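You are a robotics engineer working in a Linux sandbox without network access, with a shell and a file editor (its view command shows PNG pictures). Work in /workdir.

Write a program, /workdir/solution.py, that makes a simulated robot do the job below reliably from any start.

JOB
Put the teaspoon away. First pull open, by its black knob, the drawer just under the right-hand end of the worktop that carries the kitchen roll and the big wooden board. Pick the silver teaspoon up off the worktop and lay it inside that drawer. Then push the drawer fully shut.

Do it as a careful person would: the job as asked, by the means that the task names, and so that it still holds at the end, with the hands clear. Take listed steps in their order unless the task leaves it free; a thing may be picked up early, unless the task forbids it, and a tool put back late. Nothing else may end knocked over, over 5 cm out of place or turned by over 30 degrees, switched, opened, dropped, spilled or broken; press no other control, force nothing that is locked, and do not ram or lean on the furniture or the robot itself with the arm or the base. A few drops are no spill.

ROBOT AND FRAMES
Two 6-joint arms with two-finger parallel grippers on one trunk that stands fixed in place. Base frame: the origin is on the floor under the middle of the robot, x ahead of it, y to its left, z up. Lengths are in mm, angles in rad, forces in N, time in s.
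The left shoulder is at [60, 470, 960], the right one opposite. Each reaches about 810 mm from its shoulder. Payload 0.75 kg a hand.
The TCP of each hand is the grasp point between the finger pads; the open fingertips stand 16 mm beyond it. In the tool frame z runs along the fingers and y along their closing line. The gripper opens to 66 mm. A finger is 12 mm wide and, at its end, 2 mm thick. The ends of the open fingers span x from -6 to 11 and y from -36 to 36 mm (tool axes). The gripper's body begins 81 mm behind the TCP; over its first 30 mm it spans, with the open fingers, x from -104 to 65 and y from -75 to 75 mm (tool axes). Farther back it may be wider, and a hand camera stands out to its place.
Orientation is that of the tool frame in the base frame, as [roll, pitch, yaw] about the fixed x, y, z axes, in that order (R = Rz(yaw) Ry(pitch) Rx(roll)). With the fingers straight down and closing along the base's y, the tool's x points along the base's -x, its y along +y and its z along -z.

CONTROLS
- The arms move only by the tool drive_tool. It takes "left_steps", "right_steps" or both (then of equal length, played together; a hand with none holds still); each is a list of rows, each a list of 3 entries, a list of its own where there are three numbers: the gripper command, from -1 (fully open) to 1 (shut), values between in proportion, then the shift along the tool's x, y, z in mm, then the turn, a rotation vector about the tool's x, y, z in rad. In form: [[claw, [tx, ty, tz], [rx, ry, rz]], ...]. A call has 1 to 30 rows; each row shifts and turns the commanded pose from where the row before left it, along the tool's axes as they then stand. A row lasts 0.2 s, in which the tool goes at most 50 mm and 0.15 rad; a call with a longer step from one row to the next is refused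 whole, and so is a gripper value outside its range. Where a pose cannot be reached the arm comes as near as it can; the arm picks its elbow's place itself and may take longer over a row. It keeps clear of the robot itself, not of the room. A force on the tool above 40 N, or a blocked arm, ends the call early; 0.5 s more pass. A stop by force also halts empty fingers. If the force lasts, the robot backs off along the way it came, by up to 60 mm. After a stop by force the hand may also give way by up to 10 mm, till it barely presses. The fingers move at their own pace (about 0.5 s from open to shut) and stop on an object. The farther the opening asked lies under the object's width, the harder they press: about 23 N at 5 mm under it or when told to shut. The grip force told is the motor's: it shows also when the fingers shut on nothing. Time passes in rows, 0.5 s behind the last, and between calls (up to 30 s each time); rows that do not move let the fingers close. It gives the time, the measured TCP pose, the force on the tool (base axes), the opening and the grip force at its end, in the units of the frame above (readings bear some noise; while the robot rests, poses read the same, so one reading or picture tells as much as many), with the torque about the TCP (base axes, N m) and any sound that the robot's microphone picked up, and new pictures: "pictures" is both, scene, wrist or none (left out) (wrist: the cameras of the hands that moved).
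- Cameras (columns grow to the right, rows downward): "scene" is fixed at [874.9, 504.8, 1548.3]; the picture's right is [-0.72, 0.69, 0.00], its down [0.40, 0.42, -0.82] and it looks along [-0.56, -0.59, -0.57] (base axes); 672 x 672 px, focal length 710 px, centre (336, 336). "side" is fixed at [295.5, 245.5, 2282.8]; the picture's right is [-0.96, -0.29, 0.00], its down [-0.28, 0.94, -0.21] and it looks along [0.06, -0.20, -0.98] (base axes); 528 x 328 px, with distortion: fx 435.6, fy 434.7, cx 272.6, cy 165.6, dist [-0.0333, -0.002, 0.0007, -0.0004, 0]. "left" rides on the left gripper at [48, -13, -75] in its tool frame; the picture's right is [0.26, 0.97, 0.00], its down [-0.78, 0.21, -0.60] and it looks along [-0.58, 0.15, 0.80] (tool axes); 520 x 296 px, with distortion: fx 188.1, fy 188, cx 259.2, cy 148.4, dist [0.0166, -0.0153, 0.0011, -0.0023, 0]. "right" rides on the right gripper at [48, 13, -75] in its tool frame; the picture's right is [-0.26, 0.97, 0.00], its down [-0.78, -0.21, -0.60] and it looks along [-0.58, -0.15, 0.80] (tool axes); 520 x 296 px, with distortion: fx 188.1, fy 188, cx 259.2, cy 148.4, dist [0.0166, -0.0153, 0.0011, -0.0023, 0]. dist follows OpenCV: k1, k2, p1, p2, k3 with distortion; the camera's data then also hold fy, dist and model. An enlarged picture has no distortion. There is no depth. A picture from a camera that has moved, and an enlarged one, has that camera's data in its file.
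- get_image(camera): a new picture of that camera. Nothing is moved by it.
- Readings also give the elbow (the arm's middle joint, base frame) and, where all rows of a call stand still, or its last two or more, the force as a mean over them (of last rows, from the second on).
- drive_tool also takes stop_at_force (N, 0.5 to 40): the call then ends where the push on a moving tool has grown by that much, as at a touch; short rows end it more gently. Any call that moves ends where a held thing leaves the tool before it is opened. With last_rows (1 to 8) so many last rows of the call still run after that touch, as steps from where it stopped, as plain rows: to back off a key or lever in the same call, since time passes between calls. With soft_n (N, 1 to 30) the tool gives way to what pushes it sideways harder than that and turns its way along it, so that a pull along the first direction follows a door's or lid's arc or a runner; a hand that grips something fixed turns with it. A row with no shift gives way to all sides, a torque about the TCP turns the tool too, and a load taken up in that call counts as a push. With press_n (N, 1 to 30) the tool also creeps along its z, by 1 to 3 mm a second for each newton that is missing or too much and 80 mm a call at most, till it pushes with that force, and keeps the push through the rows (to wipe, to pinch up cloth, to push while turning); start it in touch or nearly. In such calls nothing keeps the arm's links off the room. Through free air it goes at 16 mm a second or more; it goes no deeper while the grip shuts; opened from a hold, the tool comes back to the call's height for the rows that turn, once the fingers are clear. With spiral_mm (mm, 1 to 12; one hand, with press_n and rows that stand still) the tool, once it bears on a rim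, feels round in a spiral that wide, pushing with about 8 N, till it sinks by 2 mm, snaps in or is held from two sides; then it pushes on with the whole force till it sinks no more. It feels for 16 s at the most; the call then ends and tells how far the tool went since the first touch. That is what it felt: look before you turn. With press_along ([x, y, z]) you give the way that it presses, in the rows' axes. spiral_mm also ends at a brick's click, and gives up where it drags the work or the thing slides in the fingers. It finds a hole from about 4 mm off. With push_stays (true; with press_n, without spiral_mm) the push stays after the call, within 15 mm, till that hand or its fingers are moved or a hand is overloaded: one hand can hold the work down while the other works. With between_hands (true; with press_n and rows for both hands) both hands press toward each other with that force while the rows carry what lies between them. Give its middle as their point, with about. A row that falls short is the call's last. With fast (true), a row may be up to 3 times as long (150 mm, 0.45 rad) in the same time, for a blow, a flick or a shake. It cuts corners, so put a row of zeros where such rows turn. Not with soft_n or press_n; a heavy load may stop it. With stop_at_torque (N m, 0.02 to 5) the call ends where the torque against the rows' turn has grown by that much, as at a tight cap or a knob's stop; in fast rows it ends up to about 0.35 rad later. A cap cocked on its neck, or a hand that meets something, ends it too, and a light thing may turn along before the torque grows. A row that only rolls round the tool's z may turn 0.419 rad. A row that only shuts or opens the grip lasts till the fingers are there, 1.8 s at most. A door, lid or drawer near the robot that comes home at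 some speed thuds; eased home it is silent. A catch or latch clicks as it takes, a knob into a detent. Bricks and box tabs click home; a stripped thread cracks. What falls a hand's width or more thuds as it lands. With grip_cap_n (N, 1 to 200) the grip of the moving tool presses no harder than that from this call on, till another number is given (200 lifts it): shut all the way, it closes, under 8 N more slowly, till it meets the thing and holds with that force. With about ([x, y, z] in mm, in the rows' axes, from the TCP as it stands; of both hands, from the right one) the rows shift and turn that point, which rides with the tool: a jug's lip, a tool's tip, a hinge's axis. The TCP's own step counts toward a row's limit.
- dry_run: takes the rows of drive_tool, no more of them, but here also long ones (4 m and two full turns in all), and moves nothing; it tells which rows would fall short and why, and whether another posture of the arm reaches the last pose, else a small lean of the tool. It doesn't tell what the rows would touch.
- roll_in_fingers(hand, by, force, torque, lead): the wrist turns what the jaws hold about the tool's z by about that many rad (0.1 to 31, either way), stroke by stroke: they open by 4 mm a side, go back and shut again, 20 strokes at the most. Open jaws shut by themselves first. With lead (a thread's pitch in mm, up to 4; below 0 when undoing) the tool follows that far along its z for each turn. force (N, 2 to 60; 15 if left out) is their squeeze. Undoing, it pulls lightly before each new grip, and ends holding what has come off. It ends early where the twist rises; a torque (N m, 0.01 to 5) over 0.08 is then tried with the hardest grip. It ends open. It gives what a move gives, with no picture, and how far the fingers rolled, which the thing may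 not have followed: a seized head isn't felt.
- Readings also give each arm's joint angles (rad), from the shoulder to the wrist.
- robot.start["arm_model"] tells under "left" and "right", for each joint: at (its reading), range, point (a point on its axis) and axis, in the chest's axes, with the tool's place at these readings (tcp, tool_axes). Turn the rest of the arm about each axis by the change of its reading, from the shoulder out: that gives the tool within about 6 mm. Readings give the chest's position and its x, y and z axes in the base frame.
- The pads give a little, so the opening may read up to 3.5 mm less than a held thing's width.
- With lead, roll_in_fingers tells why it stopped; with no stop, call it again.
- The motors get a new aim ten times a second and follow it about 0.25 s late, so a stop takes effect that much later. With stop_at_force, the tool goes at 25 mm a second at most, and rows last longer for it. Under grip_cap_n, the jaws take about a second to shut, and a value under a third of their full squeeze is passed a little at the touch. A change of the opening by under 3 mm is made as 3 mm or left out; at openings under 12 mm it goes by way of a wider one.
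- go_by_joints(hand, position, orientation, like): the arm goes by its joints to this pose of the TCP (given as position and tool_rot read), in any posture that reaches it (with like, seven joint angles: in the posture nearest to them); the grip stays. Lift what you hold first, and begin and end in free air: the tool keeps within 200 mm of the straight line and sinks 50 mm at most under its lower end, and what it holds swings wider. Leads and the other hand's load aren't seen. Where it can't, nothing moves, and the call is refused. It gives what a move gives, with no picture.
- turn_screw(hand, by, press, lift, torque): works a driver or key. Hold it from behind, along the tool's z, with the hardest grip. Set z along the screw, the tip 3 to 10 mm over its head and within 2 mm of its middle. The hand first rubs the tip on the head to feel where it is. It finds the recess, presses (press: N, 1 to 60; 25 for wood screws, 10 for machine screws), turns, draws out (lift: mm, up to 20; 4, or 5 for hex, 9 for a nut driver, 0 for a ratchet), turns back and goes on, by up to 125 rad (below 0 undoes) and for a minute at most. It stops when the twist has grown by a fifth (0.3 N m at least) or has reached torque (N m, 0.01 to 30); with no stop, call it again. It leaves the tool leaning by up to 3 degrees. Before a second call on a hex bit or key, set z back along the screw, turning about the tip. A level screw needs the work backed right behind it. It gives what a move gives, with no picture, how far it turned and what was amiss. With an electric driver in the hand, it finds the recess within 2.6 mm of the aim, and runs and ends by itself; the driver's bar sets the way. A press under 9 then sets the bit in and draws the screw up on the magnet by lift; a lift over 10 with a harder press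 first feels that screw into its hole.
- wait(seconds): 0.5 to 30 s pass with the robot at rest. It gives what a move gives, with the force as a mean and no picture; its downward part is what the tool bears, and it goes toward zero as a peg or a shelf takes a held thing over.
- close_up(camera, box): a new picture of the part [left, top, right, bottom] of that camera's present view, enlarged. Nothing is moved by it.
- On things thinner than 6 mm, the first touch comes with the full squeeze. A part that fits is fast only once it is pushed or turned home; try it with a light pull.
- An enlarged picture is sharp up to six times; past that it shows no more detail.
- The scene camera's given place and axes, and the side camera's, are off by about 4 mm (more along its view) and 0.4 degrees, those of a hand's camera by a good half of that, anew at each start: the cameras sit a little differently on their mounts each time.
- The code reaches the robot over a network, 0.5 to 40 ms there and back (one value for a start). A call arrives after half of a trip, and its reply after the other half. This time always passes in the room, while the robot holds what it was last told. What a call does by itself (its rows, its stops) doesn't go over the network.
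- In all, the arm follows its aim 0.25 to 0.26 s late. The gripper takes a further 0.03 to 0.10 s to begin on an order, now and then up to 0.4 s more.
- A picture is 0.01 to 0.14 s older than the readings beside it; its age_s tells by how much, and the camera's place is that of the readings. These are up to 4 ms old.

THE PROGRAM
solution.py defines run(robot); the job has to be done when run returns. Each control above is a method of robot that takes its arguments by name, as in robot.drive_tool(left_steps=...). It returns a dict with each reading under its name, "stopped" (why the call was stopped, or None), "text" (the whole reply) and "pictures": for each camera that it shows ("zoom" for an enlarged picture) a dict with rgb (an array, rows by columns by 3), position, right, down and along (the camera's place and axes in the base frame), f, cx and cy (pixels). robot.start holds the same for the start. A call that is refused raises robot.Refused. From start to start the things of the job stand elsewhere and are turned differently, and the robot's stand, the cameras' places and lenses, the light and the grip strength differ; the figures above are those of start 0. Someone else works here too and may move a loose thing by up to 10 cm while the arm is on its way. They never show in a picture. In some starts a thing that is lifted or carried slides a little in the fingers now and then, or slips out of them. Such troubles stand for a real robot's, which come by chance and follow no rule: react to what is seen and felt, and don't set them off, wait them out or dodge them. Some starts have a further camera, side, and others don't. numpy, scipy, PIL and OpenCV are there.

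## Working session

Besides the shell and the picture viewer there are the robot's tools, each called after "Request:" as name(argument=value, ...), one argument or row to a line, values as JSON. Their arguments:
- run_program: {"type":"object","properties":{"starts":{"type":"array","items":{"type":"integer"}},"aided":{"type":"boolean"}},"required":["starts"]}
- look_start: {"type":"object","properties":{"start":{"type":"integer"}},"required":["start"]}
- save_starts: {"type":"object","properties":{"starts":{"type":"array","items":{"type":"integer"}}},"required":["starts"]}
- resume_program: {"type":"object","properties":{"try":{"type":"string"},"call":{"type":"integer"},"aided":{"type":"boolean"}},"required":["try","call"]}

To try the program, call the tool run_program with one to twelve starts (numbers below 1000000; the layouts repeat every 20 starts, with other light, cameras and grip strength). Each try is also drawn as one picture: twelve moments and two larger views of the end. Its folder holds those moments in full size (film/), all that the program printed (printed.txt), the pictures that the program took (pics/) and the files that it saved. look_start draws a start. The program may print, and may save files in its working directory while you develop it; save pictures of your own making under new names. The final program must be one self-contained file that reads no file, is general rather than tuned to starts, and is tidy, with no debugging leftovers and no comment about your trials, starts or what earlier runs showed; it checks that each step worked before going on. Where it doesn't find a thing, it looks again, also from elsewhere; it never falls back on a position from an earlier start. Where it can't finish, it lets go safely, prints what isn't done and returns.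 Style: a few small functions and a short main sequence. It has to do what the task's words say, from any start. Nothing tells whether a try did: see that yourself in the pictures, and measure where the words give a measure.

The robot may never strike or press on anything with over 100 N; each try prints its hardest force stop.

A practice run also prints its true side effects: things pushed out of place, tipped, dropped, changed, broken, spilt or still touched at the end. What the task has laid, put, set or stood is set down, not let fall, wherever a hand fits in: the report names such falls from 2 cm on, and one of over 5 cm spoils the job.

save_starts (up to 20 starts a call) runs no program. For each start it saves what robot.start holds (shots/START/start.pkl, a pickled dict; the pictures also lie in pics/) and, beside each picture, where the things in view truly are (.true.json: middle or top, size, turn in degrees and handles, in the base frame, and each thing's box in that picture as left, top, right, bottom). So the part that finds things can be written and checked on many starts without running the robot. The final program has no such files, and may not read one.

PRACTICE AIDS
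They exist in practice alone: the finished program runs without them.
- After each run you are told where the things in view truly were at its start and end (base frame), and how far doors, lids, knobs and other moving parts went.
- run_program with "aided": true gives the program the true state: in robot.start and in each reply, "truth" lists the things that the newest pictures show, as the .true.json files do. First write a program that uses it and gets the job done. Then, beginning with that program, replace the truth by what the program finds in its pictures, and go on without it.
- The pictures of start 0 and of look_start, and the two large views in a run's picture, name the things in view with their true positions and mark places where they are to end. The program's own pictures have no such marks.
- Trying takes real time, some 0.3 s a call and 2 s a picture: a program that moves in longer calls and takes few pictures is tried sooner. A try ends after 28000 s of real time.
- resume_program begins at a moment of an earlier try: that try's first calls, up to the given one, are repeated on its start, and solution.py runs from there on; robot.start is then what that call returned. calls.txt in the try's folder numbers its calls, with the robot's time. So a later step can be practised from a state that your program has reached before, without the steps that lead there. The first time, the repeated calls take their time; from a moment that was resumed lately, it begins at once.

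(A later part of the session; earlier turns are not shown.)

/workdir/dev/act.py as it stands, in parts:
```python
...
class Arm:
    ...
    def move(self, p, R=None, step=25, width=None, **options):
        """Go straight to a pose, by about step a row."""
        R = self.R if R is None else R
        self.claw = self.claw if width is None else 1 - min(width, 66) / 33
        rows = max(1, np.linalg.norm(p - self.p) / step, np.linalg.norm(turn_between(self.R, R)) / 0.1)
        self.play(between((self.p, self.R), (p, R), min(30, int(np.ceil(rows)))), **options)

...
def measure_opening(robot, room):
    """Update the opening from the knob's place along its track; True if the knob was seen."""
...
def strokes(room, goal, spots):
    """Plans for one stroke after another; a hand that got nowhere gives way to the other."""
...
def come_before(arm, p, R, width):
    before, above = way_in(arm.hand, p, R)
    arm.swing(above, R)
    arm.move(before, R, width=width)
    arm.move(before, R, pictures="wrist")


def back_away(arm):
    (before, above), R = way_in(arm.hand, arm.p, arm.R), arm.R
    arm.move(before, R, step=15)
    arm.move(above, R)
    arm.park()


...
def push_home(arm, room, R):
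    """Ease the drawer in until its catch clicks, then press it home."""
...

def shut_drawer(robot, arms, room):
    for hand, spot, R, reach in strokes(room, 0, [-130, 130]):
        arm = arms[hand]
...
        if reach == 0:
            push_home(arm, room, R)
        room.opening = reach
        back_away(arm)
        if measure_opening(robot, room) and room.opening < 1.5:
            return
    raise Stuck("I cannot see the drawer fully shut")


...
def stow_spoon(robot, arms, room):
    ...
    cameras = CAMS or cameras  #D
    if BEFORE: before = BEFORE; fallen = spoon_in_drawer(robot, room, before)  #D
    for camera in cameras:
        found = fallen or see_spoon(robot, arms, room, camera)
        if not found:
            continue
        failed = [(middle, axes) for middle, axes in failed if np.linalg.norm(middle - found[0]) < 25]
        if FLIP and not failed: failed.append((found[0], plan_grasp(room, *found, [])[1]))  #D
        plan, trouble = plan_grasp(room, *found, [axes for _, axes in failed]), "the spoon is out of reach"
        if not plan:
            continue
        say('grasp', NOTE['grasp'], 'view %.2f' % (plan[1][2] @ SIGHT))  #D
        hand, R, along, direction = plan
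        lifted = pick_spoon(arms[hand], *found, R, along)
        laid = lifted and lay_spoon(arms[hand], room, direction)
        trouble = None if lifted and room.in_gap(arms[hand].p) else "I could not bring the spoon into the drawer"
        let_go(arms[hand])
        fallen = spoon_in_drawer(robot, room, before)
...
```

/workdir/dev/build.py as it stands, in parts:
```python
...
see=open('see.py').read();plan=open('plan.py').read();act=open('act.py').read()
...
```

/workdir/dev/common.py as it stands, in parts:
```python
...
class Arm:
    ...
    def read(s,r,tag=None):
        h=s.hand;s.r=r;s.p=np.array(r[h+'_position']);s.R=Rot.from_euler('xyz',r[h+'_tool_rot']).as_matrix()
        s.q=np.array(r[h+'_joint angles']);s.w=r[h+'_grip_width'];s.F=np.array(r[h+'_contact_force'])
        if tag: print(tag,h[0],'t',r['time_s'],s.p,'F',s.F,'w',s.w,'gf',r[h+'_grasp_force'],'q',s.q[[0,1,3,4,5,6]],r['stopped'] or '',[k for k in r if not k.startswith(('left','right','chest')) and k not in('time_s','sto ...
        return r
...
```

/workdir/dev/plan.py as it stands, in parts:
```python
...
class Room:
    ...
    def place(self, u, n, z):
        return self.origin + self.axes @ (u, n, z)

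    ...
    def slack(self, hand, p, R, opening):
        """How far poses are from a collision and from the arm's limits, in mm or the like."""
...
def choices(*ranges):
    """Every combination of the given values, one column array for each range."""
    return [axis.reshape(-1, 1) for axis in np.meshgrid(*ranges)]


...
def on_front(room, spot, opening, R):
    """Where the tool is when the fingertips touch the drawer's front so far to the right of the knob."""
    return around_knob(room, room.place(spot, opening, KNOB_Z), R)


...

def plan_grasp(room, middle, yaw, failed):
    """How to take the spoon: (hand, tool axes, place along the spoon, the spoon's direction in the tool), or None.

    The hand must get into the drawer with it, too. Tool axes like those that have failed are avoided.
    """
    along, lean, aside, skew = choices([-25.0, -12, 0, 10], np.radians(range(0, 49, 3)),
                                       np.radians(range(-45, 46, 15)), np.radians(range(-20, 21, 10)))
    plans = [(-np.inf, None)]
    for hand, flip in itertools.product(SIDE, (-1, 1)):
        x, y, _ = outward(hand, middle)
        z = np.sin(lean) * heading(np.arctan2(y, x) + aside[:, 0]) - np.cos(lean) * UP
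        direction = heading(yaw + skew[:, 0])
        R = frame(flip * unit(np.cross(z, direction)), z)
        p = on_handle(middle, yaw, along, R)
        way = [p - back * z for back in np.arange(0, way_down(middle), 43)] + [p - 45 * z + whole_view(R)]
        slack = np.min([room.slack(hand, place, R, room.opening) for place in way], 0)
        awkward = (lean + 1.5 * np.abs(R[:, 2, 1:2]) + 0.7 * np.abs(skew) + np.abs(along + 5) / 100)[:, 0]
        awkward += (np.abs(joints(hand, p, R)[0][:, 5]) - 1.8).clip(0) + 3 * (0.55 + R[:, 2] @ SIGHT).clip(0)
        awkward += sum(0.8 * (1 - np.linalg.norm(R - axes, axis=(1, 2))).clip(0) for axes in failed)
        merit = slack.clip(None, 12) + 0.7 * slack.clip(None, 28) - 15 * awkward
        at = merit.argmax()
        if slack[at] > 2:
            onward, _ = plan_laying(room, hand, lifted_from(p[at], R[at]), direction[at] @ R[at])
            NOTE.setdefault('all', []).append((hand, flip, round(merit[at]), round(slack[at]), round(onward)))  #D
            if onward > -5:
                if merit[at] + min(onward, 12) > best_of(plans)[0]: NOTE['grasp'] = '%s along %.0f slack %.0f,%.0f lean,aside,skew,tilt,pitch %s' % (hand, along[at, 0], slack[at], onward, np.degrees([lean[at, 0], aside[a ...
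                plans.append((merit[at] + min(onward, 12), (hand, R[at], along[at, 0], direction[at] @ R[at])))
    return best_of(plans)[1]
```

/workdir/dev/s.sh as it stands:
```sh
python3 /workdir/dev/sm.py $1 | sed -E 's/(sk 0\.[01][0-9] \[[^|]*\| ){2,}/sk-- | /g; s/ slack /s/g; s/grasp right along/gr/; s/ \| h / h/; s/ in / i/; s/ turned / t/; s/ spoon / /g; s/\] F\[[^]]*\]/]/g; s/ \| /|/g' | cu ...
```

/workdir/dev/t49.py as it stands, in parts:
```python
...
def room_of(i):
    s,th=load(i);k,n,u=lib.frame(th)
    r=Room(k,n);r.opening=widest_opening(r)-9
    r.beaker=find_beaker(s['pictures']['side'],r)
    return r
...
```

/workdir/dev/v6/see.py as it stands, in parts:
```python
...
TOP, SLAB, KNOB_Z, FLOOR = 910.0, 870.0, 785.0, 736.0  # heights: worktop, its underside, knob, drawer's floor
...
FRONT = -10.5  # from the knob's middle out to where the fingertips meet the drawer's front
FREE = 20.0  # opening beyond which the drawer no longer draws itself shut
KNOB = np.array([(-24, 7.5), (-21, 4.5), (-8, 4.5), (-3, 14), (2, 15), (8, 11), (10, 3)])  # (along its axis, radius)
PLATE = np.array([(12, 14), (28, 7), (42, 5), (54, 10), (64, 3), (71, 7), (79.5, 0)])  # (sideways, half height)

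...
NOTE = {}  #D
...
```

```bash
cd /workdir/dev && python3 - <<'E'
p=open('plan.py').read()
old='''def plan_grasp(room, middle, yaw, failed):
    """How to take the spoon: (hand, tool axes, place along the spoon, the spoon's direction in the tool), or None.

    The hand must get into the drawer with it, too. Tool axes like those that have failed are avoided.
    """
    along, lean, aside, skew = choices([-25.0, -12, 0, 10], np.radians(range(0, 49, 3)),
                                       np.radians(range(-45, 46, 15)), np.radians(range(-20, 21, 10)))
'''
new='''def plan_grasp(room, middle, yaw, failed, scope=1.0):
    """How to take the spoon: (hand, tool axes, place along the spoon, the spoon's direction in the tool), or None.

    The hand must get into the drawer with it, too. Tool axes like those that have failed are avoided.
    A scope over 1 admits grasps that are more oblique and nearer to the handle's end.
    """
    along, lean, aside, skew = choices(scope * np.array([-25, -12, 0, 10]), np.radians(range(0, 49, 3)),
                                       scope * np.radians(range(-45, 46, 15)), scope * np.radians(range(-20, 21, 10)))
'''
assert old in p
open('plan.py','w').write(p.replace(old,new))
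a=open('act.py').read()
old='''        plan, trouble = plan_grasp(room, *found, [axes for _, axes in failed]), "the spoon is out of reach"
'''
new='''        avoid, trouble = [axes for _, axes in failed], "the spoon is out of reach"
        plan = plan_grasp(room, *found, avoid) or plan_grasp(room, *found, avoid, scope=1.5)
'''
assert old in a
a=a.replace(old,new)
old=a[a.index('def shut_drawer'):a.index('        back_away(arm)\n        if measure_opening(robot, room) and')]
print(old)
new='''def shut_drawer(robot, arms, room):
    for hand, spot, R, reach in strokes(room, PAST_SHUT, [-130, 130]):
        arm = arms[hand]
        come_before(arm, on_front(room, spot, room.opening, R), R, 0)
        arm.move(on_front(room, spot, room.opening + 25, R), R, step=12)
        arm.move(on_front(room, spot, max(reach, 30), R), R, step=12)
        if reach == PAST_SHUT:
            push_home(arm, room, R)
        room.opening = max(reach, 0)
'''
a=a.replace(old,new)
open('act.py','w').write(a)
import glob
for f in ('common.py','see.py','plan.py','act.py'):
    s=open(f).read()
    if 'FREE = 20.0' in s:
        s=s.replace("FREE = 20.0  # opening beyond which the drawer no longer draws itself shut\n","FREE = 20.0  # opening beyond which the drawer no longer draws itself shut\nPAST_SHUT = -12.0  # the soft arm needs room to aim this far beyond the shut drawer\n")
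        open(f,'w').write(s);print('const in',f)
E
python3 build.py; cat >> t49.py <<'E'
print()
for i,u,n,y in ((17,33,-250,326),(17,31,-252,328),(17,35,-249,324),(3,115,-207,-9)):
    r=room_of(i);m=r.place(u,n,TOP)
    print(plan_grasp(r,m,np.radians(y),[],1.5) and see.NOTE['grasp'])
E
python3 t49.py | tail -4
```

```text
def shut_drawer(robot, arms, room):
    for hand, spot, R, reach in strokes(room, 0, [-130, 130]):
        arm = arms[hand]
        come_before(arm, on_front(room, spot, room.opening, R), R, 0)
        arm.move(on_front(room, spot, room.opening + 25, R), R, step=12)
        arm.move(on_front(room, spot, max(reach, 30), R), R, step=12)
        if reach == 0:
            push_home(arm, room, R)
        room.opening = reach

const in see.py
None
None
None
right along -38 slack 12,20 lean,aside,skew,tilt,pitch [ 42. -68. -30.   6.  42.]
```

Request:
run_program(
  starts=[357,356,363,338,342],
  aided=true,
)

```text
start 357: the program ran to its end; ended at 190 s after 98 calls; force stops 0; side effects: none; picture: runs/085_start357/film.png
truly, at the start (base frame, mm): cutlery drawer middle [710.0, -236.0, 763.0], slid to 0.0 (shut 0.0, open 410.0); teaspoon middle [672.0, -230.0, 917.0], turned -31.0 degrees; toddler beaker middle [603.0, -316.0, 953.0], turned -135.0 degrees
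truly, at the end (base frame, mm): cutlery drawer middle [710.0, -236.0, 763.0], slid to 0.0 (shut 0.0, open 410.0); teaspoon middle [683.0, -208.0, 743.0], turned 34.0 degrees; magnetic planner middle [-76.0, -952.0, 1070.0], turned 135.0 degrees
truly, parts that move: cutlery drawer slides from 0 (shut) to 410 (open) mm: 0 at the start, 0 to 275.6 on the way, 0 at the end; cereal cupboard door turns from 0 (shut) to 100 (open) degrees: 0 at the start, 0 to 0 on the way, 0 at the end; utensil drawer slides from 0 (shut) to 410 (open) mm: 0 at the start, 0 to 0 on the way, 0 at the end

start 356: the program ran to its end; ended at 215 s after 120 calls; force stops 1, the hardest at 40 N; side effects: none; picture: runs/085_start356/film.png
truly, at the start (base frame, mm): cutlery drawer middle [675.0, -271.0, 763.0], slid to 0.0 (shut 0.0, open 410.0); teaspoon middle [540.0, -194.0, 917.0], turned -80.0 degrees; toddler beaker middle [579.0, -480.0, 953.0], turned -135.0 degrees
truly, at the end (base frame, mm): cutlery drawer middle [675.0, -271.0, 763.0], slid to -0.0 (shut 0.0, open 410.0); teaspoon middle [558.0, -255.0, 743.0], turned -136.0 degrees; toddler beaker middle [579.0, -480.0, 953.0], turned -135.0 degrees
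truly, parts that move: cutlery drawer slides from 0 (shut) to 410 (open) mm: 0 at the start, 0 to 241 on the way, -0 at the end; cereal cupboard door turns from 0 (shut) to 100 (open) degrees: 0 at the start, 0 to 0 on the way, 0 at the end; utensil drawer slides from 0 (shut) to 410 (open) mm: 0 at the start, 0 to 0 on the way, 0 at the end

start 363: the program ran to its end; ended at 137 s after 74 calls; force stops 2, the hardest at 44 N; side effects: none; picture: runs/085_start363/film.png
truly, at the start (base frame, mm): cutlery drawer middle [710.0, -165.0, 763.0], slid to 0.0 (shut 0.0, open 410.0); teaspoon middle [628.0, -199.0, 917.0], turned -14.0 degrees; magnetic planner middle [-76.0, -882.0, 1070.0], turned 135.0 degrees
truly, at the end (base frame, mm): cutlery drawer middle [710.0, -165.0, 763.0], slid to 0.0 (shut 0.0, open 410.0); teaspoon middle [627.0, -165.0, 743.0], turned 48.0 degrees; magnetic planner middle [-76.0, -882.0, 1070.0], turned 135.0 degrees
truly, parts that move: cutlery drawer slides from 0 (shut) to 410 (open) mm: 0 at the start, 0 to 285.7 on the way, 0 at the end; cereal cupboard door turns from 0 (shut) to 100 (open) degrees: 0 at the start, 0 to 0 on the way, 0 at the end; utensil drawer slides from 0 (shut) to 410 (open) mm: 0 at the start, 0 to 0 on the way, 0 at the end

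start 338: the program ran to its end; ended at 249 s after 141 calls; force stops 1, the hardest at 48 N; side effects: none; picture: runs/085_start338/film.png
truly, at the start (base frame, mm): cutlery drawer middle [710.0, -378.0, 763.0], slid to 0.0 (shut 0.0, open 410.0); teaspoon middle [598.0, -494.0, 917.0], turned 37.0 degrees
truly, at the end (base frame, mm): cutlery drawer middle [710.0, -378.0, 763.0], slid to 0.0 (shut 0.0, open 410.0); teaspoon middle [599.0, -391.0, 743.0], turned 60.0 degrees
truly, parts that move: cutlery drawer slides from 0 (shut) to 410 (open) mm: 0 at the start, 0 to 275.4 on the way, 0 at the end; cereal cupboard door turns from 0 (shut) to 100 (open) degrees: 0 at the start, 0 to 0 on the way, 0 at the end; utensil drawer slides from 0 (shut) to 410 (open) mm: 0 at the start, 0 to 0 on the way, 0 at the end

start 342: the program ran to its end; ended at 131 s after 71 calls; force stops 0; side effects: none; picture: runs/085_start342/film.png
truly, at the start (base frame, mm): cutlery drawer middle [781.0, -519.0, 763.0], slid to 0.0 (shut 0.0, open 410.0); teaspoon middle [671.0, -483.0, 917.0], turned 118.0 degrees
truly, at the end (base frame, mm): cutlery drawer middle [781.0, -519.0, 763.0], slid to 0.0 (shut 0.0, open 410.0); teaspoon middle [676.0, -537.0, 743.0], turned 76.0 degrees; coffee pod middle [162.0, 940.0, 939.0], turned -135.0 degrees; coffee pod middle [212.0, 990.0, 939.0], turned -135.0 degrees; toddler beaker middle [588.0, -684.0, 953.0], turned -135.0 degrees
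truly, parts that move: cutlery drawer slides from 0 (shut) to 410 (open) mm: 0 at the start, 0 to 292 on the way, 0 at the end; cereal cupboard door turns from 0 (shut) to 100 (open) degrees: 0 at the start, 0 to 0 on the way, 0 at the end; utensil drawer slides from 0 (shut) to 410 (open) mm: 0 at the start, 0 to 0 on the way, 0 at the end
```

```bash
cd /workdir/dev && ./s.sh 085 1600 | grep -E "start35[67]|start338" | sed -E 's/^([^ ]*) .*(\|scene 0\.[0-9]+ \[[^|]*\|gr )/\1 ... \2/' | cut -c1-900; grep -a -A12 "## grasp" ../runs/085_start357/trace.txt | cut -c1-200 | head -20
```

```text
085_start338 ... |scene 0.69 [161 -217] 36.0|gr 0s28,44 [6 -30 -10 -5 3] view -0.84|hs 0.75 [0.5 -2.5 0 ] -2.0 |hs 0.73 [0.5 0.5 0 ] 0.0 |down [2.2 1.1 6.2] w32.0 [ 157 -218 917.] 37.0 0|drawer 0.00 0 0|drawer 0.00 0 0|scene 0.70 [161 -213] 56.0|grasp right along 0s32,44 [6 -30 10 -6 -1] view -0.87|hs 0.65 [2 -4 0] -2.0 |hs 0.60 [2 2 0] -2.0 |down [2.3 3.4 5.9] w32.3 [ 156 -215 917.] 55.0 0|lay u 80 turn 180s44 h0+12 i0 t2s44 rot 0.4|touch [-0.5 -0.1 0.3] w0.0 [ 80 130 755.] 55.0 92|drawer 0.75 [86 139] 56.0|drawer 0.76 [85 138] 60.0|left -130 277->117s27 [-6 15]|sk 0.60 [0.1 130.6/129.7|right -130 131->-12s17 [-36 18]|home 15 False/36.6|home 15 False/33.4|home 22 True/0.1|home pressed/-0.0|sk 0.54 [0 0/0.0 
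085_start356 ... |scene 0.67 [39 -65] 280.0|gr 0s29,25 [9 0 0 -8 -3] view -0.83|hs 0.73 [-2.5 -13 0 ] 4.0 |hs 0.10 [-8.5 -11.5 0 ] -8.0 |drawer 0.00 0 0|drawer 0.00 0 0|scene 0.66 [84 -85] 280.0|grasp right along 0s30,25 [3 15 0 -3 -2] view -0.85|hs 0.81 [-4 -13 0] 2.0 |hs 0.84 [0.5 0.5 0 ] 0.0 |down [0.4 1.6 6.1] w31.9 [ 93 -92 917.] -81.0 3|lay u 80 turn 0s25 h0+12 i0 t2s88 rot 1.0|touch [-2.2 0.8 13 ] w4.8 [ 77 116 752.] -137.0 12|drawer 0.87 [69 121] 224.0|drawer 0.78 [71 115] 224.0|left -130 240->44s24 [24 12]|sk 0.57 [0.4 50.8/51.1|right 130 51->-12s20 [-3 18]|home 15 False/19.7|home 15 True/0.0|home pressed/-0.0|sk 0.46 [0 0/-0.0 
085_start357 ... |scene 0.60 [22 -181] 328.0|gr -25s15,20 [42 -45 0 -7 41] view -0.97|hs 0.84 [-2.5 -1 0 ] 0.0 |hs 0.85 [-1 -1 0] 2.0 |down [-5 4.4 9.2] w32.5 [ 26 -178 917.] -31.0 0|lay u 20 turn 190s20 h0+12 i0 t2s23 rot 1.2|touch [-0.1 1 0.9] w5.8 [ 1 109 743.] 34.0 8|drawer 0.77 [-9 104] 36.0|drawer 0.81 [-5 113] 36.0|left -130 276->52s22 [21 15]|sk 0.49 [-0.6 48.8/48.9|right 130 49->-12s22 [-15 18]|home 15 True/0.0|home pressed/-0.0|sk 0.50 [-0.8 0.4/0.0 
## grasp right along -25 slack 15,20 lean,aside,skew,tilt,pitch [ 42. -45.   0.  -7.  41.] view -0.97
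 84.7 r [ 492.  -62. 1106.] F[-1. -2.  0.] w54.2 g0 q[-0.05 -0.5   1.89  0.    1.77 -0.  ]   | 275.6 spoon [  26. -178.  917.] -31.0 0
 86.7 r [  84.  -71. 1118.] F[23.  2. -9.] w54.2 g0 q[ 0.72  0.42  1.   -0.68  1.28 -1.7 ]   | 275.6 spoon [  26. -178.  917.] -31.0 0
 88.2 r [  57.  -72. 1019.] F[26. -0. -6.] w66.1 g0 q[ 0.73  0.62  0.96 -0.7   1.27 -1.7 ]   | 275.6 spoon [  26. -178.  917.] -31.0 0
 90.2 r [  43. -130.  977.] F[28.  5. -5.] w66.1 g0 q[ 0.62  0.73  0.9  -0.67  1.17 -1.76]   | 275.6 spoon [  26. -178.  917.] -31.0 0
## hand spoon 0.84 [-2.5 -1.   0. ] 0.0 tool [-4.6  0.9 85.4]
 91.5 r [  39. -149.  956.] F[29.  7. -2.] w66.1 g0 q[ 0.58  0.78  0.87 -0.67  1.13 -1.77]   | 275.6 spoon [  26. -178.  917.] -31.0 0
## hand spoon 0.85 [-1. -1.  0.] 2.0 tool [-5.5 -0.1 56.3]
 92.9 r [  34. -152.  943.] F[28.  7. -3.] w31.9 g0 q[ 0.58  0.81  0.86 -0.67  1.11 -1.76]   | 275.6 spoon [  26. -178.  917.] -31.0 0
 95.4 r [  30. -153.  928.] F[-16.  -0.  13.] w32.5 g1 q[ 0.58  0.83  0.89 -0.71  1.06 -1.71]   | 275.6 spoon [  26. -178.  917.] -31.0 0
 97.1 r [  29. -153.  928.] F[-0.  3.  9.] w32.5 g1 q[ 0.58  0.83  0.89 -0.7   1.06 -1.71]   | 275.6 spoon [  26. -178.  917.] -31.0 0
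## down [-5.   4.4  9.2]
 98.4 r [  30. -154.  926.] F[-1.  0.  8.] w5.8 g31 q[ 0.58  0.83  0.89 -0.7   1.06 -1.71]   | 275.6 spoon [  25. -178.  917.] -32.0 0
```

```bash
cd /workdir/dev && python3 - <<'E'
p=open('plan.py').read()
old='''        merit = slack.clip(None, 12) + 0.7 * slack.clip(None, 28) - 15 * awkward
        at = merit.argmax()
'''
new='''        merit = slack.clip(None, 12) + 0.7 * slack.clip(None, 28) - 15 * awkward
        if NOTE.get('wide'): merit = merit + 60 * ((along < -30) & (abs(skew) > 0.5) & (lean > 0.6) & (abs(aside) > 0.7))[:, 0]  #D
        at = np.where(slack > 2, merit, -np.inf).argmax()
'''
assert old in p
open('plan.py','w').write(p.replace(old,new))
a=open('act.py').read()
old="        plan = plan_grasp(room, *found, avoid) or plan_grasp(room, *found, avoid, scope=1.5)\n"
a=a.replace(old,old+"        if WIDE: NOTE['wide'] = 1; plan = plan_grasp(room, *found, avoid, scope=1.5)  #D\n")
open('act.py','w').write(a)
open('dbg.py','a').write('WIDE = True\n')
E
python3 build.py; python3 t49.py | tail -4
```

```text
right along -38 slack 7,4 lean,aside,skew,tilt,pitch [ 39. -45. -30.  25.  31.]
right along -38 slack 6,4 lean,aside,skew,tilt,pitch [ 42. -45. -30.  26.  34.]
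right along -38 slack 7,4 lean,aside,skew,tilt,pitch [ 36. -45. -30.  24.  28.]
right along -38 slack 12,20 lean,aside,skew,tilt,pitch [ 42. -68. -30.   6.  42.]
```

Request:
run_program(
  starts=[357,343,333,354,345],
  aided=true,
)

```text
start 357: the program ran to its end; ended at 378 s after 248 calls; force stops 0; side effects: none; picture: runs/086_start357/film.png
truly, at the start (base frame, mm): cutlery drawer middle [710.0, -236.0, 763.0], slid to 0.0 (shut 0.0, open 410.0); teaspoon middle [672.0, -230.0, 917.0], turned -31.0 degrees; toddler beaker middle [603.0, -316.0, 953.0], turned -135.0 degrees
truly, at the end (base frame, mm): cutlery drawer middle [513.0, -39.0, 763.0], slid to 278.7 (shut 0.0, open 410.0); teaspoon middle [688.0, -222.0, 917.0], turned -37.0 degrees; far1 drawer top [564.0, -90.0, 736.0], turned -135.0 degrees; magnetic planner middle [-76.0, -952.0, 1070.0], turned 135.0 degrees
truly, parts that move: cutlery drawer slides from 0 (shut) to 410 (open) mm: 0 at the start, 0 to 278.7 on the way, 278.7 at the end; cereal cupboard door turns from 0 (shut) to 100 (open) degrees: 0 at the start, 0 to 0 on the way, 0 at the end
Not done: laying the spoon in the drawer, shutting the drawer (I could not bring the spoon into the drawer).

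start 343: the program ran to its end; ended at 350 s after 227 calls; force stops 0; side effects: none; picture: runs/086_start343/film.png
truly, at the start (base frame, mm): cutlery drawer middle [710.0, -165.0, 763.0], slid to 0.0 (shut 0.0, open 410.0); teaspoon middle [628.0, -199.0, 917.0], turned -14.0 degrees; magnetic planner middle [-75.0, -882.0, 1070.0], turned 135.0 degrees
truly, at the end (base frame, mm): cutlery drawer middle [509.0, 35.0, 763.0], slid to 283.6 (shut 0.0, open 410.0); teaspoon middle [631.0, -70.0, 917.0], turned -35.0 degrees; far1 drawer top [560.0, -16.0, 736.0], turned -135.0 degrees; magnetic planner middle [-75.0, -882.0, 1070.0], turned 135.0 degrees
truly, parts that move: cutlery drawer slides from 0 (shut) to 410 (open) mm: 0 at the start, 0 to 283.6 on the way, 283.6 at the end; cereal cupboard door turns from 0 (shut) to 100 (open) degrees: 0 at the start, 0 to 0 on the way, 0 at the end
Not done: laying the spoon in the drawer, shutting the drawer (I could not bring the spoon into the drawer).

start 333: the program ran to its end; ended at 355 s after 236 calls; force stops 2, the hardest at 47 N; side effects: none; picture: runs/086_start333/film.png
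truly, at the start (base frame, mm): cutlery drawer middle [710.0, -236.0, 763.0], slid to 0.0 (shut 0.0, open 410.0); teaspoon middle [679.0, -269.0, 917.0], turned -90.0 degrees; toddler beaker middle [639.0, -469.0, 953.0], turned -135.0 degrees
truly, at the end (base frame, mm): cutlery drawer middle [516.0, -42.0, 763.0], slid to 274.9 (shut 0.0, open 410.0); teaspoon middle [693.0, -267.0, 917.0], turned -93.0 degrees; far1 drawer top [566.0, -93.0, 736.0], turned -135.0 degrees; magnetic planner middle [-76.0, -952.0, 1070.0], turned 135.0 degrees
truly, parts that move: cutlery drawer slides from 0 (shut) to 410 (open) mm: 0 at the start, 0 to 274.9 on the way, 274.9 at the end; cereal cupboard door turns from 0 (shut) to 100 (open) degrees: 0 at the start, 0 to 0 on the way, 0 at the end
Not done: laying the spoon in the drawer, shutting the drawer (I could not bring the spoon into the drawer).

start 354: the program ran to its end; ended at 188 s after 99 calls; force stops 1, the hardest at 40 N; side effects: none; picture: runs/086_start354/film.png
truly, at the start (base frame, mm): cutlery drawer middle [710.0, -307.0, 763.0], slid to 0.0 (shut 0.0, open 410.0); teaspoon middle [659.0, -270.0, 917.0], turned -102.0 degrees; magnetic planner middle [-76.0, -1023.0, 1070.0], turned 135.0 degrees; toddler beaker middle [517.0, -418.0, 953.0], turned -135.0 degrees
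truly, at the end (base frame, mm): cutlery drawer middle [710.0, -307.0, 763.0], slid to -0.0 (shut 0.0, open 410.0); teaspoon middle [657.0, -299.0, 743.0], turned -107.0 degrees; toddler beaker middle [517.0, -418.0, 953.0], turned -135.0 degrees
truly, parts that move: cutlery drawer slides from 0 (shut) to 410 (open) mm: 0 at the start, 0 to 275.9 on the way, -0 at the end; cereal cupboard door turns from 0 (shut) to 100 (open) degrees: 0 at the start, 0 to 0 on the way, 0 at the end

start 345: the program ran to its end; ended at 437 s after 272 calls; force stops 1, the hardest at 40 N; side effects: none; picture: runs/086_start345/film.png
truly, at the start (base frame, mm): cutlery drawer middle [710.0, -236.0, 763.0], slid to 0.0 (shut 0.0, open 410.0); teaspoon middle [612.0, -203.0, 917.0], turned -77.0 degrees; magnetic planner middle [-76.0, -952.0, 1070.0], turned 135.0 degrees
truly, at the end (base frame, mm): cutlery drawer middle [710.0, -236.0, 763.0], slid to -0.0 (shut 0.0, open 410.0); teaspoon middle [584.0, -269.0, 743.0], turned -157.0 degrees; toddler beaker middle [508.0, -340.0, 953.0], turned -136.0 degrees; magnetic planner middle [-76.0, -952.0, 1070.0], turned 135.0 degrees
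truly, parts that move: cutlery drawer slides from 0 (shut) to 410 (open) mm: 0 at the start, 0 to 278.8 on the way, -0 at the end; cereal cupboard door turns from 0 (shut) to 100 (open) degrees: 0 at the start, 0 to 0 on the way, 0 at the end
```

```bash
cd /workdir && for s in 357 343 333 354 345; do echo == $s; grep -a -A2 "## grasp\|## down" runs/086_start$s/trace.txt | grep -a -v "^--" | awk '/## grasp/{printf "\n%s %s %s %s %s %s %s |", $5,$7,$10,$11,$12,$13,$14} /## down/{printf " %s %s %s %s ", $3,$4,$5,$6; getline; getline; match($0,/w[0-9.]+/); printf "%s ", substr($0,RSTART,RLENGTH); match($0,/spoon.*/); printf "%s", substr($0,RSTART,RLENGTH)}' | head -7; echo; done; grep -a -A14 "## grasp" runs/086_start357/trace.txt | head -22 | cut -c1-180
```

```text
== 357

-38 23,32 36. -45. 30. -15. 33.] | [10.2 1.9 16.2]  w0.0 spoon [  25. -180.  917.] -25.0 13
-38 22,34 36. -45. -30. 20. 30.] |
-38 17,36 39. -45. -30. -25. 31.] | [-7. 8.2 14.2]  w0.0 spoon [  24. -182.  917.] -30.0 18
-38 23,31 39. -45. 30. 17. 36.] | [-5.7 -6.9 14.2]  w0.0 spoon [  27. -186.  917.] -23.0 9
-38 22,30 36. -45. -30. 20. 31.] |
-38 13,29 36. -45. 30. -20. 31.] |

== 343

-38 23,37 36. -45. -30. 17. 32.] |
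-38 23,21 36. -45. -30. -23. 29.] | [-2.3 5.6 12.2]  w0.0 spoon [  33. -110.  917.] -20.0 13
-38 21,14 45. -45. 30. 10. 44.] | [-3.7 -0.2 7.6]  w0.0 spoon [  21. -107.  917.] -33.0 3
-38 18,26 39. -45. 30. -5. 39.] | [ 6.3 -3.6 10.8] w0.0 spoon [  22. -108.  917.] -33.0 0
-38 7,16 42. -45. -30. -34. 26.] | [-2. 7.6 12.9]  w0.0 spoon [  21. -109.  917.] -33.0 18
-38 12,16 36. 45. -30. -23. -28.] |

== 333

-38 25,29 36. 45. -30. -0. -36.] | [2.6 2.3 4.9]  w0.0 spoon [  35. -212.  917.] -90.0 0
-38 20,21 39. -45. 30. -22. 33.] |
-38 18,22 39. 45. -30. -3. -39.] |
-38 23,22 36. -45. -30. -36. 3.] |
-38 24,27 36. 45. -30. 0. -36.] |
-38 12,21 42. -45. -30. -42. -1.] |

== 354

-38 23,32 36. 45. -30. 9. -35.] | [ 7.8 -0.2 13. w1.3 spoon [  13. -124.  921.] -123.0 82
== 345

-38 25,36 36. -45. 30. -18. 32.] | [-6.7 5.5 17.1]  w0.0 spoon [  41. -114.  917.] -79.0 5
-38 22,39 36. -45. 30. 20. 31.] |
-38 24,38 36. -45. -30. -36. -0.] |
-38 25,37 36. -45. 30. -19. 31.] | [-5.1 7.4 17.8]  w0.0 spoon [  32. -119.  917.] -84.0 5
-38 17,32 36. 45. 30. 30. -21.] | [-1.1 -5.6 8. ] w0.0 spoon [  33. -126.  917.] -89.0 13
-38 23,34 36. 45. -30. 13. -34.] | [ 9.9 -3.5 12.2] w0.0 spoon [  26. -131.  917.] -101.0 5

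## grasp right along -38 slack 23,32 lean,aside,skew,tilt,pitch [ 36. -45.  30. -15.  33.] view -0.44
 86.5 r [ 493.  -62. 1106.] F[-3. -3.  2.] w53.6 g0 q[-0.05 -0.5   1.89  0.    1.77 -0.  ]   | 278.7 spoon [  26. -178.  917.] -31.0 0
 88.4 r [  81.  -69. 1118.] F[ 25.   2. -12.] w53.6 g0 q[ 0.69  0.48  0.85 -0.56  1.38  0.68]   | 278.7 spoon [  26. -178.  917.] -31.0 0
 89.8 r [  55.  -72. 1026.] F[ 30.   2. -10.] w65.5 g0 q[ 0.7   0.67  0.81 -0.57  1.38  0.69]   | 278.7 spoon [  26. -178.  917.] -31.0 0
 91.3 r [ 65. -83. 962.] F[-30.  -3.   2.] w65.5 g0 q[ 0.67  0.66  1.03 -0.59  1.22  0.76]   | 278.7 spoon [  26. -178.  917.] -31.0 0
## hand spoon 0.47 [-2.5 -1.   0. ] 2.0 tool [-52.4 -20.3 102.6]
 92.5 r [  65. -101.  957.] F[-28.  -3.   2.] w65.5 g0 q[ 0.64  0.65  1.06 -0.59  1.16  0.77]   | 278.7 spoon [  26. -178.  917.] -31.0 0
## hand spoon 0.45 [0.5 0.5 0. ] 0.0 tool [-44.5 -10.2  90.4]
 94.0 r [  37. -139.  961.] F[31.  7. -6.] w31.6 g0 q[ 0.58  0.79  0.8  -0.55  1.19  0.65]   | 278.7 spoon [  26. -178.  917.] -31.0 0
 95.3 r [  33. -141.  941.] F[33.  6. -5.] w31.6 g0 q[ 0.58  0.85  0.76 -0.55  1.21  0.65]   | 278.7 spoon [  26. -178.  917.] -31.0 0
 97.8 r [  31. -141.  934.] F[-2.  1.  8.] w31.0 g0 q[ 0.58  0.85  0.77 -0.57  1.18  0.66]   | 278.7 spoon [  26. -178.  917.] -31.0 0
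 99.7 r [  31. -141.  934.] F[-2.  1.  7.] w31.0 g0 q[ 0.58  0.85  0.78 -0.56  1.18  0.66]   | 278.7 spoon [  26. -178.  917.] -31.0 0
## down [10.2  1.9 16.2]
101.0 r [  30. -141.  934.] F[29.  8.  0.] w0.0 g24 q[ 0.58  0.86  0.77 -0.56  1.19  0.66]   | 278.7 spoon [  25. -180.  917.] -25.0 13
101.7 r [  30. -141.  934.] F[27.  7.  1.] w0.0 g24 q[ 0.58  0.86  0.77 -0.56  1.19  0.66]   | 278.7 spoon [  25. -180.  917.] -25.0 13
--
## grasp right along -38 slack 22,34 lean,aside,skew,tilt,pitch [ 36. -45. -30.  20.  30.] view -0.47
126.7 r [ 494.  -64. 1106.] F[-3. -6.  3.] w29.9 g0 q[-0.06 -0.5   1.89  0.    1.77 -0.  ]   | 278.7 spoon [  28. -182.  917.] -25.0 18
128.7 r [  90.  -69. 1119.] F[ 25.   2. -11.] w29.9 g0 q[ 0.69  0.44  0.92 -0.56  1.36  1.78]   | 278.7 spoon [  28. -182.  917.] -25.0 18
130.0 r [  63.  -72. 1026.] F[29.  2. -9.] w66.1 g0 q[ 0.69  0.62  0.89 -0.57  1.34  1.79]   | 278.7 spoon [  28. -182.  917.] -25.0 18
131.6 r [ 46. -76. 981.] F[29.  3. -6.] w66.1 g0 q[ 0.69  0.72  0.86 -0.58  1.29  1.81]   | 278.7 spoon [  28. -182.  917.] -25.0 18
## hand spoon 0.51 [ 3.5 -8.5  0. ] -2.0 tool [-53.    8.4 122.7]
```

```bash
cd /workdir/dev && python3 - <<'E'
p=open('plan.py').read()
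p=p.replace("def plan_grasp(room, middle, yaw, failed, scope=1.0):","def plan_grasp(room, middle, yaw, failed):")
p=p.replace("    A scope over 1 admits grasps that are more oblique and nearer to the handle's end.\n","")
p=p.replace('''choices(scope * np.array([-25, -12, 0, 10]), np.radians(range(0, 49, 3)),
                                       scope * np.radians(range(-45, 46, 15)), scope * np.radians(range(-20, 21, 10)))''','''choices([-25.0, -12, 0, 10], np.radians(range(0, 49, 3)),
                                       np.radians(range(-45, 46, 15)), np.radians(range(-20, 21, 10)))''')
p=''.join(l for l in p.splitlines(True) if "NOTE.get('wide')" not in l)
open('plan.py','w').write(p)
a=open('act.py').read()
a=''.join(l for l in a.splitlines(True) if "if WIDE" not in l)
a=a.replace('''        avoid, trouble = [axes for _, axes in failed], "the spoon is out of reach"
        plan = plan_grasp(room, *found, avoid) or plan_grasp(room, *found, avoid, scope=1.5)
''','''        plan, trouble = plan_grasp(room, *found, [axes for _, axes in failed]), "the spoon is out of reach"
''')
open('act.py','w').write(a)
d=open('dbg.py').read().replace('WIDE = True\n','');open('dbg.py','w').write(d)
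E
for f in see.py plan.py act.py; do diff v6/$f $f; done | grep -v "#D" | cut -c1-140; python3 build.py final;  awk 'length>120' ../solution.py; grep -nE "NOTE|CAMS|FIXED|FLIP|BEFORE|WIDE|scope|say\(|keep\(|trace\(|truth|#D" ../solution.py; cd .. && python3 -c "import solution; print('ok')"; python3 -m pyflakes solution.py 2>&1 | head
```

```text
18a19
> PAST_SHUT = -12.0  # the soft arm needs room to aim this far beyond the shut drawer
153,158c153,155
< def on_knob(room, hand, opening, R):
<     return around_knob(room, room.place(0, opening, KNOB_Z), R)
< 
< 
< def on_panel(room, hand, opening, R):
<     return around_knob(room, room.place(130 * SIDE[hand], opening, KNOB_Z), R)
---
> def on_front(room, spot, opening, R):
>     """Where the tool is when the fingertips touch the drawer's front so far to the right of the knob."""
>     return around_knob(room, room.place(spot, opening, KNOB_Z), R)
173,174c170,171
< def plan_stroke(room, goal, contact, hands):
<     """The hand and tool axes that move the drawer farthest toward goal: (hand, axes, opening reached), or None."""
---
> def plan_stroke(room, goal, spots, hands):
>     """How to move the drawer farthest toward goal: (hand, spot on its front, tool axes, opening reached), or None."""
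179,180c176,177
<     for hand in hands:
<         bend = joints(hand, contact(room, hand, room.opening, R), R)[0][:, 4]
---
>     for hand, spot in itertools.product(hands, spots):
>         bend = joints(hand, on_front(room, spot, room.opening, R), R)[0][:, 4]
184c181
<             p = contact(room, hand, opening, R)
---
>             p = on_front(room, spot, opening, R)
195,196c192,193
<                     plans.append((merit[at], (hand, R[at], opening)))
---
>                     plans.append((merit[at], (hand, spot, R[at], opening)))
273c270
<         at = merit.argmax()
---
>         at = np.where(slack > 2, merit, -np.inf).argmax()
159c159
< def strokes(room, goal, contact):
---
> def strokes(room, goal, spots):
163c163
<         plan = plan_stroke(room, goal, contact, hands) or plan_stroke(room, goal, contact, SIDE)
---
>         plan = plan_stroke(room, goal, spots, hands) or plan_stroke(room, goal, spots, SIDE)
278c278
<     for hand, R, reach in strokes(room, goal, on_knob):
---
>     for hand, spot, R, reach in strokes(room, goal, [0]):
280c280
<         come_before(arm, on_knob(room, hand, room.opening, R), R, 54)
---
>         come_before(arm, on_front(room, spot, room.opening, R), R, 54)
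293c293
<     for force in (15, 15, 22, 28):
---
>     for force in (15, 15, 22, 28, 28):
302c302
<     for hand, R, reach in strokes(room, 0, on_panel):
---
>     for hand, spot, R, reach in strokes(room, PAST_SHUT, [-130, 130]):
304,307c304,307
<         come_before(arm, on_panel(room, hand, room.opening, R), R, 0)
<         arm.move(on_panel(room, hand, room.opening + 25, R), R, step=12)
<         arm.move(on_panel(room, hand, max(reach, 30), R), R, step=12)
<         if reach == 0:
---
>         come_before(arm, on_front(room, spot, room.opening, R), R, 0)
>         arm.move(on_front(room, spot, room.opening + 25, R), R, step=12)
>         arm.move(on_front(room, spot, max(reach, 30), R), R, step=12)
>         if reach == PAST_SHUT:
309c309
<         room.opening = reach
---
>         room.opening = max(reach, 0)
ok
python3.13: No module named pyflakes
```

Request:
run_program(
  starts=[368,369,370,371,372,373,374,375,376,377],
)

```text
start 368: the program ran to its end; ended at 228 s after 132 calls; force stops 1, the hardest at 47 N; side effects: none; picture: runs/087_start368/film.png
truly, at the start (base frame, mm): cutlery drawer middle [710.0, -236.0, 763.0], slid to 0.0 (shut 0.0, open 410.0); teaspoon middle [528.0, -227.0, 917.0], turned 114.0 degrees; toddler beaker middle [566.0, -353.0, 953.0], turned -135.0 degrees
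truly, at the end (base frame, mm): cutlery drawer middle [710.0, -236.0, 763.0], slid to 0.0 (shut 0.0, open 410.0); teaspoon middle [600.0, -260.0, 743.0], turned 72.0 degrees; magnetic planner middle [-76.0, -952.0, 1070.0], turned 135.0 degrees
truly, parts that move: cutlery drawer slides from 0 (shut) to 410 (open) mm: 0 at the start, 0 to 278.8 on the way, 0 at the end; cereal cupboard door turns from 0 (shut) to 100 (open) degrees: 0 at the start, 0 to 0 on the way, 0 at the end

start 369: the program ran to its end; ended at 188 s after 102 calls; force stops 1, the hardest at 41 N; side effects: none; picture: runs/087_start369/film.png
truly, at the start (base frame, mm): cutlery drawer middle [781.0, -236.0, 763.0], slid to 0.0 (shut 0.0, open 410.0); teaspoon middle [647.0, -107.0, 917.0], turned -140.0 degrees; magnetic planner middle [-5.0, -952.0, 1070.0], turned 135.0 degrees; toddler beaker middle [595.0, -395.0, 953.0], turned -135.0 degrees
truly, at the end (base frame, mm): cutlery drawer middle [781.0, -236.0, 763.0], slid to 0.0 (shut 0.0, open 410.0); teaspoon middle [692.0, -224.0, 743.0], turned -127.0 degrees; far1 drawer top [832.0, -287.0, 736.0], turned -135.0 degrees; magnetic planner middle [-5.0, -952.0, 1070.0], turned 135.0 degrees
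truly, parts that move: cutlery drawer slides from 0 (shut) to 410 (open) mm: 0 at the start, 0 to 279.3 on the way, 0 at the end; cereal cupboard door turns from 0 (shut) to 100 (open) degrees: 0 at the start, 0 to 0 on the way, 0 at the end

start 370: the program ran to its end; ended at 278 s after 157 calls; force stops 4, the hardest at 58 N; side effects: none; picture: runs/087_start370/film.png
truly, at the start (base frame, mm): cutlery drawer middle [710.0, -236.0, 763.0], slid to 0.0 (shut 0.0, open 410.0); teaspoon middle [553.0, -175.0, 917.0], turned -75.0 degrees; magnetic planner middle [-76.0, -952.0, 1070.0], turned 135.0 degrees
truly, at the end (base frame, mm): cutlery drawer middle [710.0, -236.0, 763.0], slid to 0.0 (shut 0.0, open 410.0); teaspoon middle [600.0, -259.0, 743.0], turned 46.0 degrees; magnetic planner middle [-76.0, -952.0, 1070.0], turned 135.0 degrees
truly, parts that move: cutlery drawer slides from 0 (shut) to 410 (open) mm: 0 at the start, 0 to 276 on the way, 0 at the end; cereal cupboard door turns from 0 (shut) to 100 (open) degrees: 0 at the start, 0 to 0 on the way, 0 at the end; utensil drawer slides from 0 (shut) to 410 (open) mm: 0 at the start, 0 to 0 on the way, 0 at the end

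start 371: the program ran to its end; ended at 195 s after 105 calls; force stops 1, the hardest at 40 N; side effects: none; picture: runs/087_start371/film.png
truly, at the start (base frame, mm): cutlery drawer middle [745.0, -271.0, 763.0], slid to 0.0 (shut 0.0, open 410.0); teaspoon middle [576.0, -240.0, 917.0], turned -165.0 degrees; toddler beaker middle [619.0, -370.0, 953.0], turned -135.0 degrees
truly, at the end (base frame, mm): cutlery drawer middle [745.0, -271.0, 763.0], slid to 0.0 (shut 0.0, open 410.0); teaspoon middle [649.0, -291.0, 743.0], turned -137.0 degrees; magnetic planner middle [-40.0, -988.0, 1070.0], turned 135.0 degrees
truly, parts that move: cutlery drawer slides from 0 (shut) to 410 (open) mm: 0 at the start, 0 to 276.1 on the way, 0 at the end; cereal cupboard door turns from 0 (shut) to 100 (open) degrees: 0 at the start, 0 to 0 on the way, 0 at the end

start 372: the program ran to its end; ended at 235 s after 128 calls; force stops 0; side effects: none; picture: runs/087_start372/film.png
truly, at the start (base frame, mm): cutlery drawer middle [675.0, -272.0, 763.0], slid to 0.0 (shut 0.0, open 410.0); teaspoon middle [622.0, -209.0, 917.0], turned -39.0 degrees; toddler beaker middle [467.0, -368.0, 953.0], turned -135.0 degrees
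truly, at the end (base frame, mm): cutlery drawer middle [675.0, -272.0, 763.0], slid to 0.0 (shut 0.0, open 410.0); teaspoon middle [556.0, -283.0, 744.0], turned 46.0 degrees; toddler beaker middle [467.0, -368.0, 953.0], turned -135.0 degrees
truly, parts that move: cutlery drawer slides from 0 (shut) to 410 (open) mm: 0 at the start, 0 to 242.8 on the way, 0 at the end; cereal cupboard door turns from 0 (shut) to 100 (open) degrees: 0 at the start, 0 to 0 on the way, 0 at the end; utensil drawer slides from 0 (shut) to 410 (open) mm: 0 at the start, 0 to 0 on the way, 0 at the end

start 373: the program ran to its end; ended at 184 s after 94 calls; force stops 0; side effects: none; picture: runs/087_start373/film.png
truly, at the start (base frame, mm): cutlery drawer middle [710.0, -236.0, 763.0], slid to 0.0 (shut 0.0, open 410.0); teaspoon middle [679.0, -269.0, 917.0], turned -90.0 degrees; magnetic planner middle [-76.0, -952.0, 1070.0], turned 135.0 degrees
truly, at the end (base frame, mm): cutlery drawer middle [710.0, -236.0, 763.0], slid to 0.0 (shut 0.0, open 410.0); teaspoon middle [620.0, -243.0, 743.0], turned -140.0 degrees; magnetic planner middle [-76.0, -952.0, 1070.0], turned 135.0 degrees
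truly, parts that move: cutlery drawer slides from 0 (shut) to 410 (open) mm: 0 at the start, 0 to 275 on the way, 0 at the end; cereal cupboard door turns from 0 (shut) to 100 (open) degrees: 0 at the start, 0 to 0 on the way, 0 at the end; utensil drawer slides from 0 (shut) to 410 (open) mm: 0 at the start, 0 to 0 on the way, 0 at the end

start 374: the program ran to its end; ended at 189 s after 99 calls; force stops 0; side effects: none; picture: runs/087_start374/film.png
truly, at the start (base frame, mm): cutlery drawer middle [710.0, -307.0, 763.0], slid to 0.0 (shut 0.0, open 410.0); teaspoon middle [659.0, -270.0, 917.0], turned -102.0 degrees; magnetic planner middle [-76.0, -1023.0, 1070.0], turned 135.0 degrees; toddler beaker middle [517.0, -418.0, 953.0], turned -135.0 degrees
truly, at the end (base frame, mm): cutlery drawer middle [710.0, -307.0, 763.0], slid to 0.0 (shut 0.0, open 410.0); teaspoon middle [639.0, -260.0, 743.0], turned -127.0 degrees; toddler beaker middle [517.0, -418.0, 953.0], turned -135.0 degrees
truly, parts that move: cutlery drawer slides from 0 (shut) to 410 (open) mm: 0 at the start, 0 to 275.3 on the way, 0 at the end; cereal cupboard door turns from 0 (shut) to 100 (open) degrees: 0 at the start, 0 to 0 on the way, 0 at the end

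start 375: the program ran to its end; ended at 198 s after 103 calls; force stops 1, the hardest at 40 N; side effects: none; picture: runs/087_start375/film.png
truly, at the start (base frame, mm): cutlery drawer middle [710.0, -307.0, 763.0], slid to 0.0 (shut 0.0, open 410.0); teaspoon middle [617.0, -185.0, 917.0], turned 139.0 degrees; toddler beaker middle [570.0, -420.0, 953.0], turned -135.0 degrees
truly, at the end (base frame, mm): cutlery drawer middle [710.0, -307.0, 763.0], slid to -0.0 (shut 0.0, open 410.0); teaspoon middle [615.0, -325.0, 743.0], turned -123.0 degrees; toddler beaker middle [570.0, -420.0, 953.0], turned -135.0 degrees
truly, parts that move: cutlery drawer slides from 0 (shut) to 410 (open) mm: 0 at the start, 0 to 275.8 on the way, -0 at the end; cereal cupboard door turns from 0 (shut) to 100 (open) degrees: 0 at the start, 0 to 0 on the way, 0 at the end

start 376: the program ran to its end; ended at 210 s after 112 calls; force stops 3, the hardest at 48 N; side effects: none; picture: runs/087_start376/film.png
truly, at the start (base frame, mm): cutlery drawer middle [675.0, -272.0, 763.0], slid to 0.0 (shut 0.0, open 410.0); teaspoon middle [540.0, -194.0, 917.0], turned -80.0 degrees; toddler beaker middle [579.0, -480.0, 953.0], turned -135.0 degrees
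truly, at the end (base frame, mm): cutlery drawer middle [675.0, -272.0, 763.0], slid to 0.0 (shut 0.0, open 410.0); teaspoon middle [572.0, -261.0, 743.0], turned -160.0 degrees; toddler beaker middle [579.0, -480.0, 953.0], turned -135.0 degrees
truly, parts that move: cutlery drawer slides from 0 (shut) to 410 (open) mm: 0 at the start, 0 to 256.3 on the way, 0 at the end; cereal cupboard door turns from 0 (shut) to 100 (open) degrees: 0 at the start, 0 to 0 on the way, 0 at the end; utensil drawer slides from 0 (shut) to 410 (open) mm: 0 at the start, 0 to 0 on the way, 0 at the end

start 377: the program ran to its end; ended at 208 s after 141 calls; force stops 3, the hardest at 45 N; side effects: none; picture: runs/087_start377/film.png
truly, at the start (base frame, mm): cutlery drawer middle [710.0, -236.0, 763.0], slid to 0.0 (shut 0.0, open 410.0); teaspoon middle [672.0, -230.0, 917.0], turned -31.0 degrees; magnetic planner middle [-76.0, -952.0, 1070.0], turned 135.0 degrees
truly, at the end (base frame, mm): cutlery drawer middle [514.0, -41.0, 763.0], slid to 276.6 (shut 0.0, open 410.0); teaspoon middle [751.0, -154.0, 917.0], turned -82.0 degrees; far1 drawer top [565.0, -91.0, 736.0], turned -135.0 degrees; magnetic planner middle [-76.0, -952.0, 1070.0], turned 135.0 degrees
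truly, parts that move: cutlery drawer slides from 0 (shut) to 410 (open) mm: 0 at the start, 0 to 276.6 on the way, 276.6 at the end; cereal cupboard door turns from 0 (shut) to 100 (open) degrees: 0 at the start, 0 to 0 on the way, 0 at the end
Not done: laying the spoon in the drawer, shutting the drawer (the spoon is out of reach).
```

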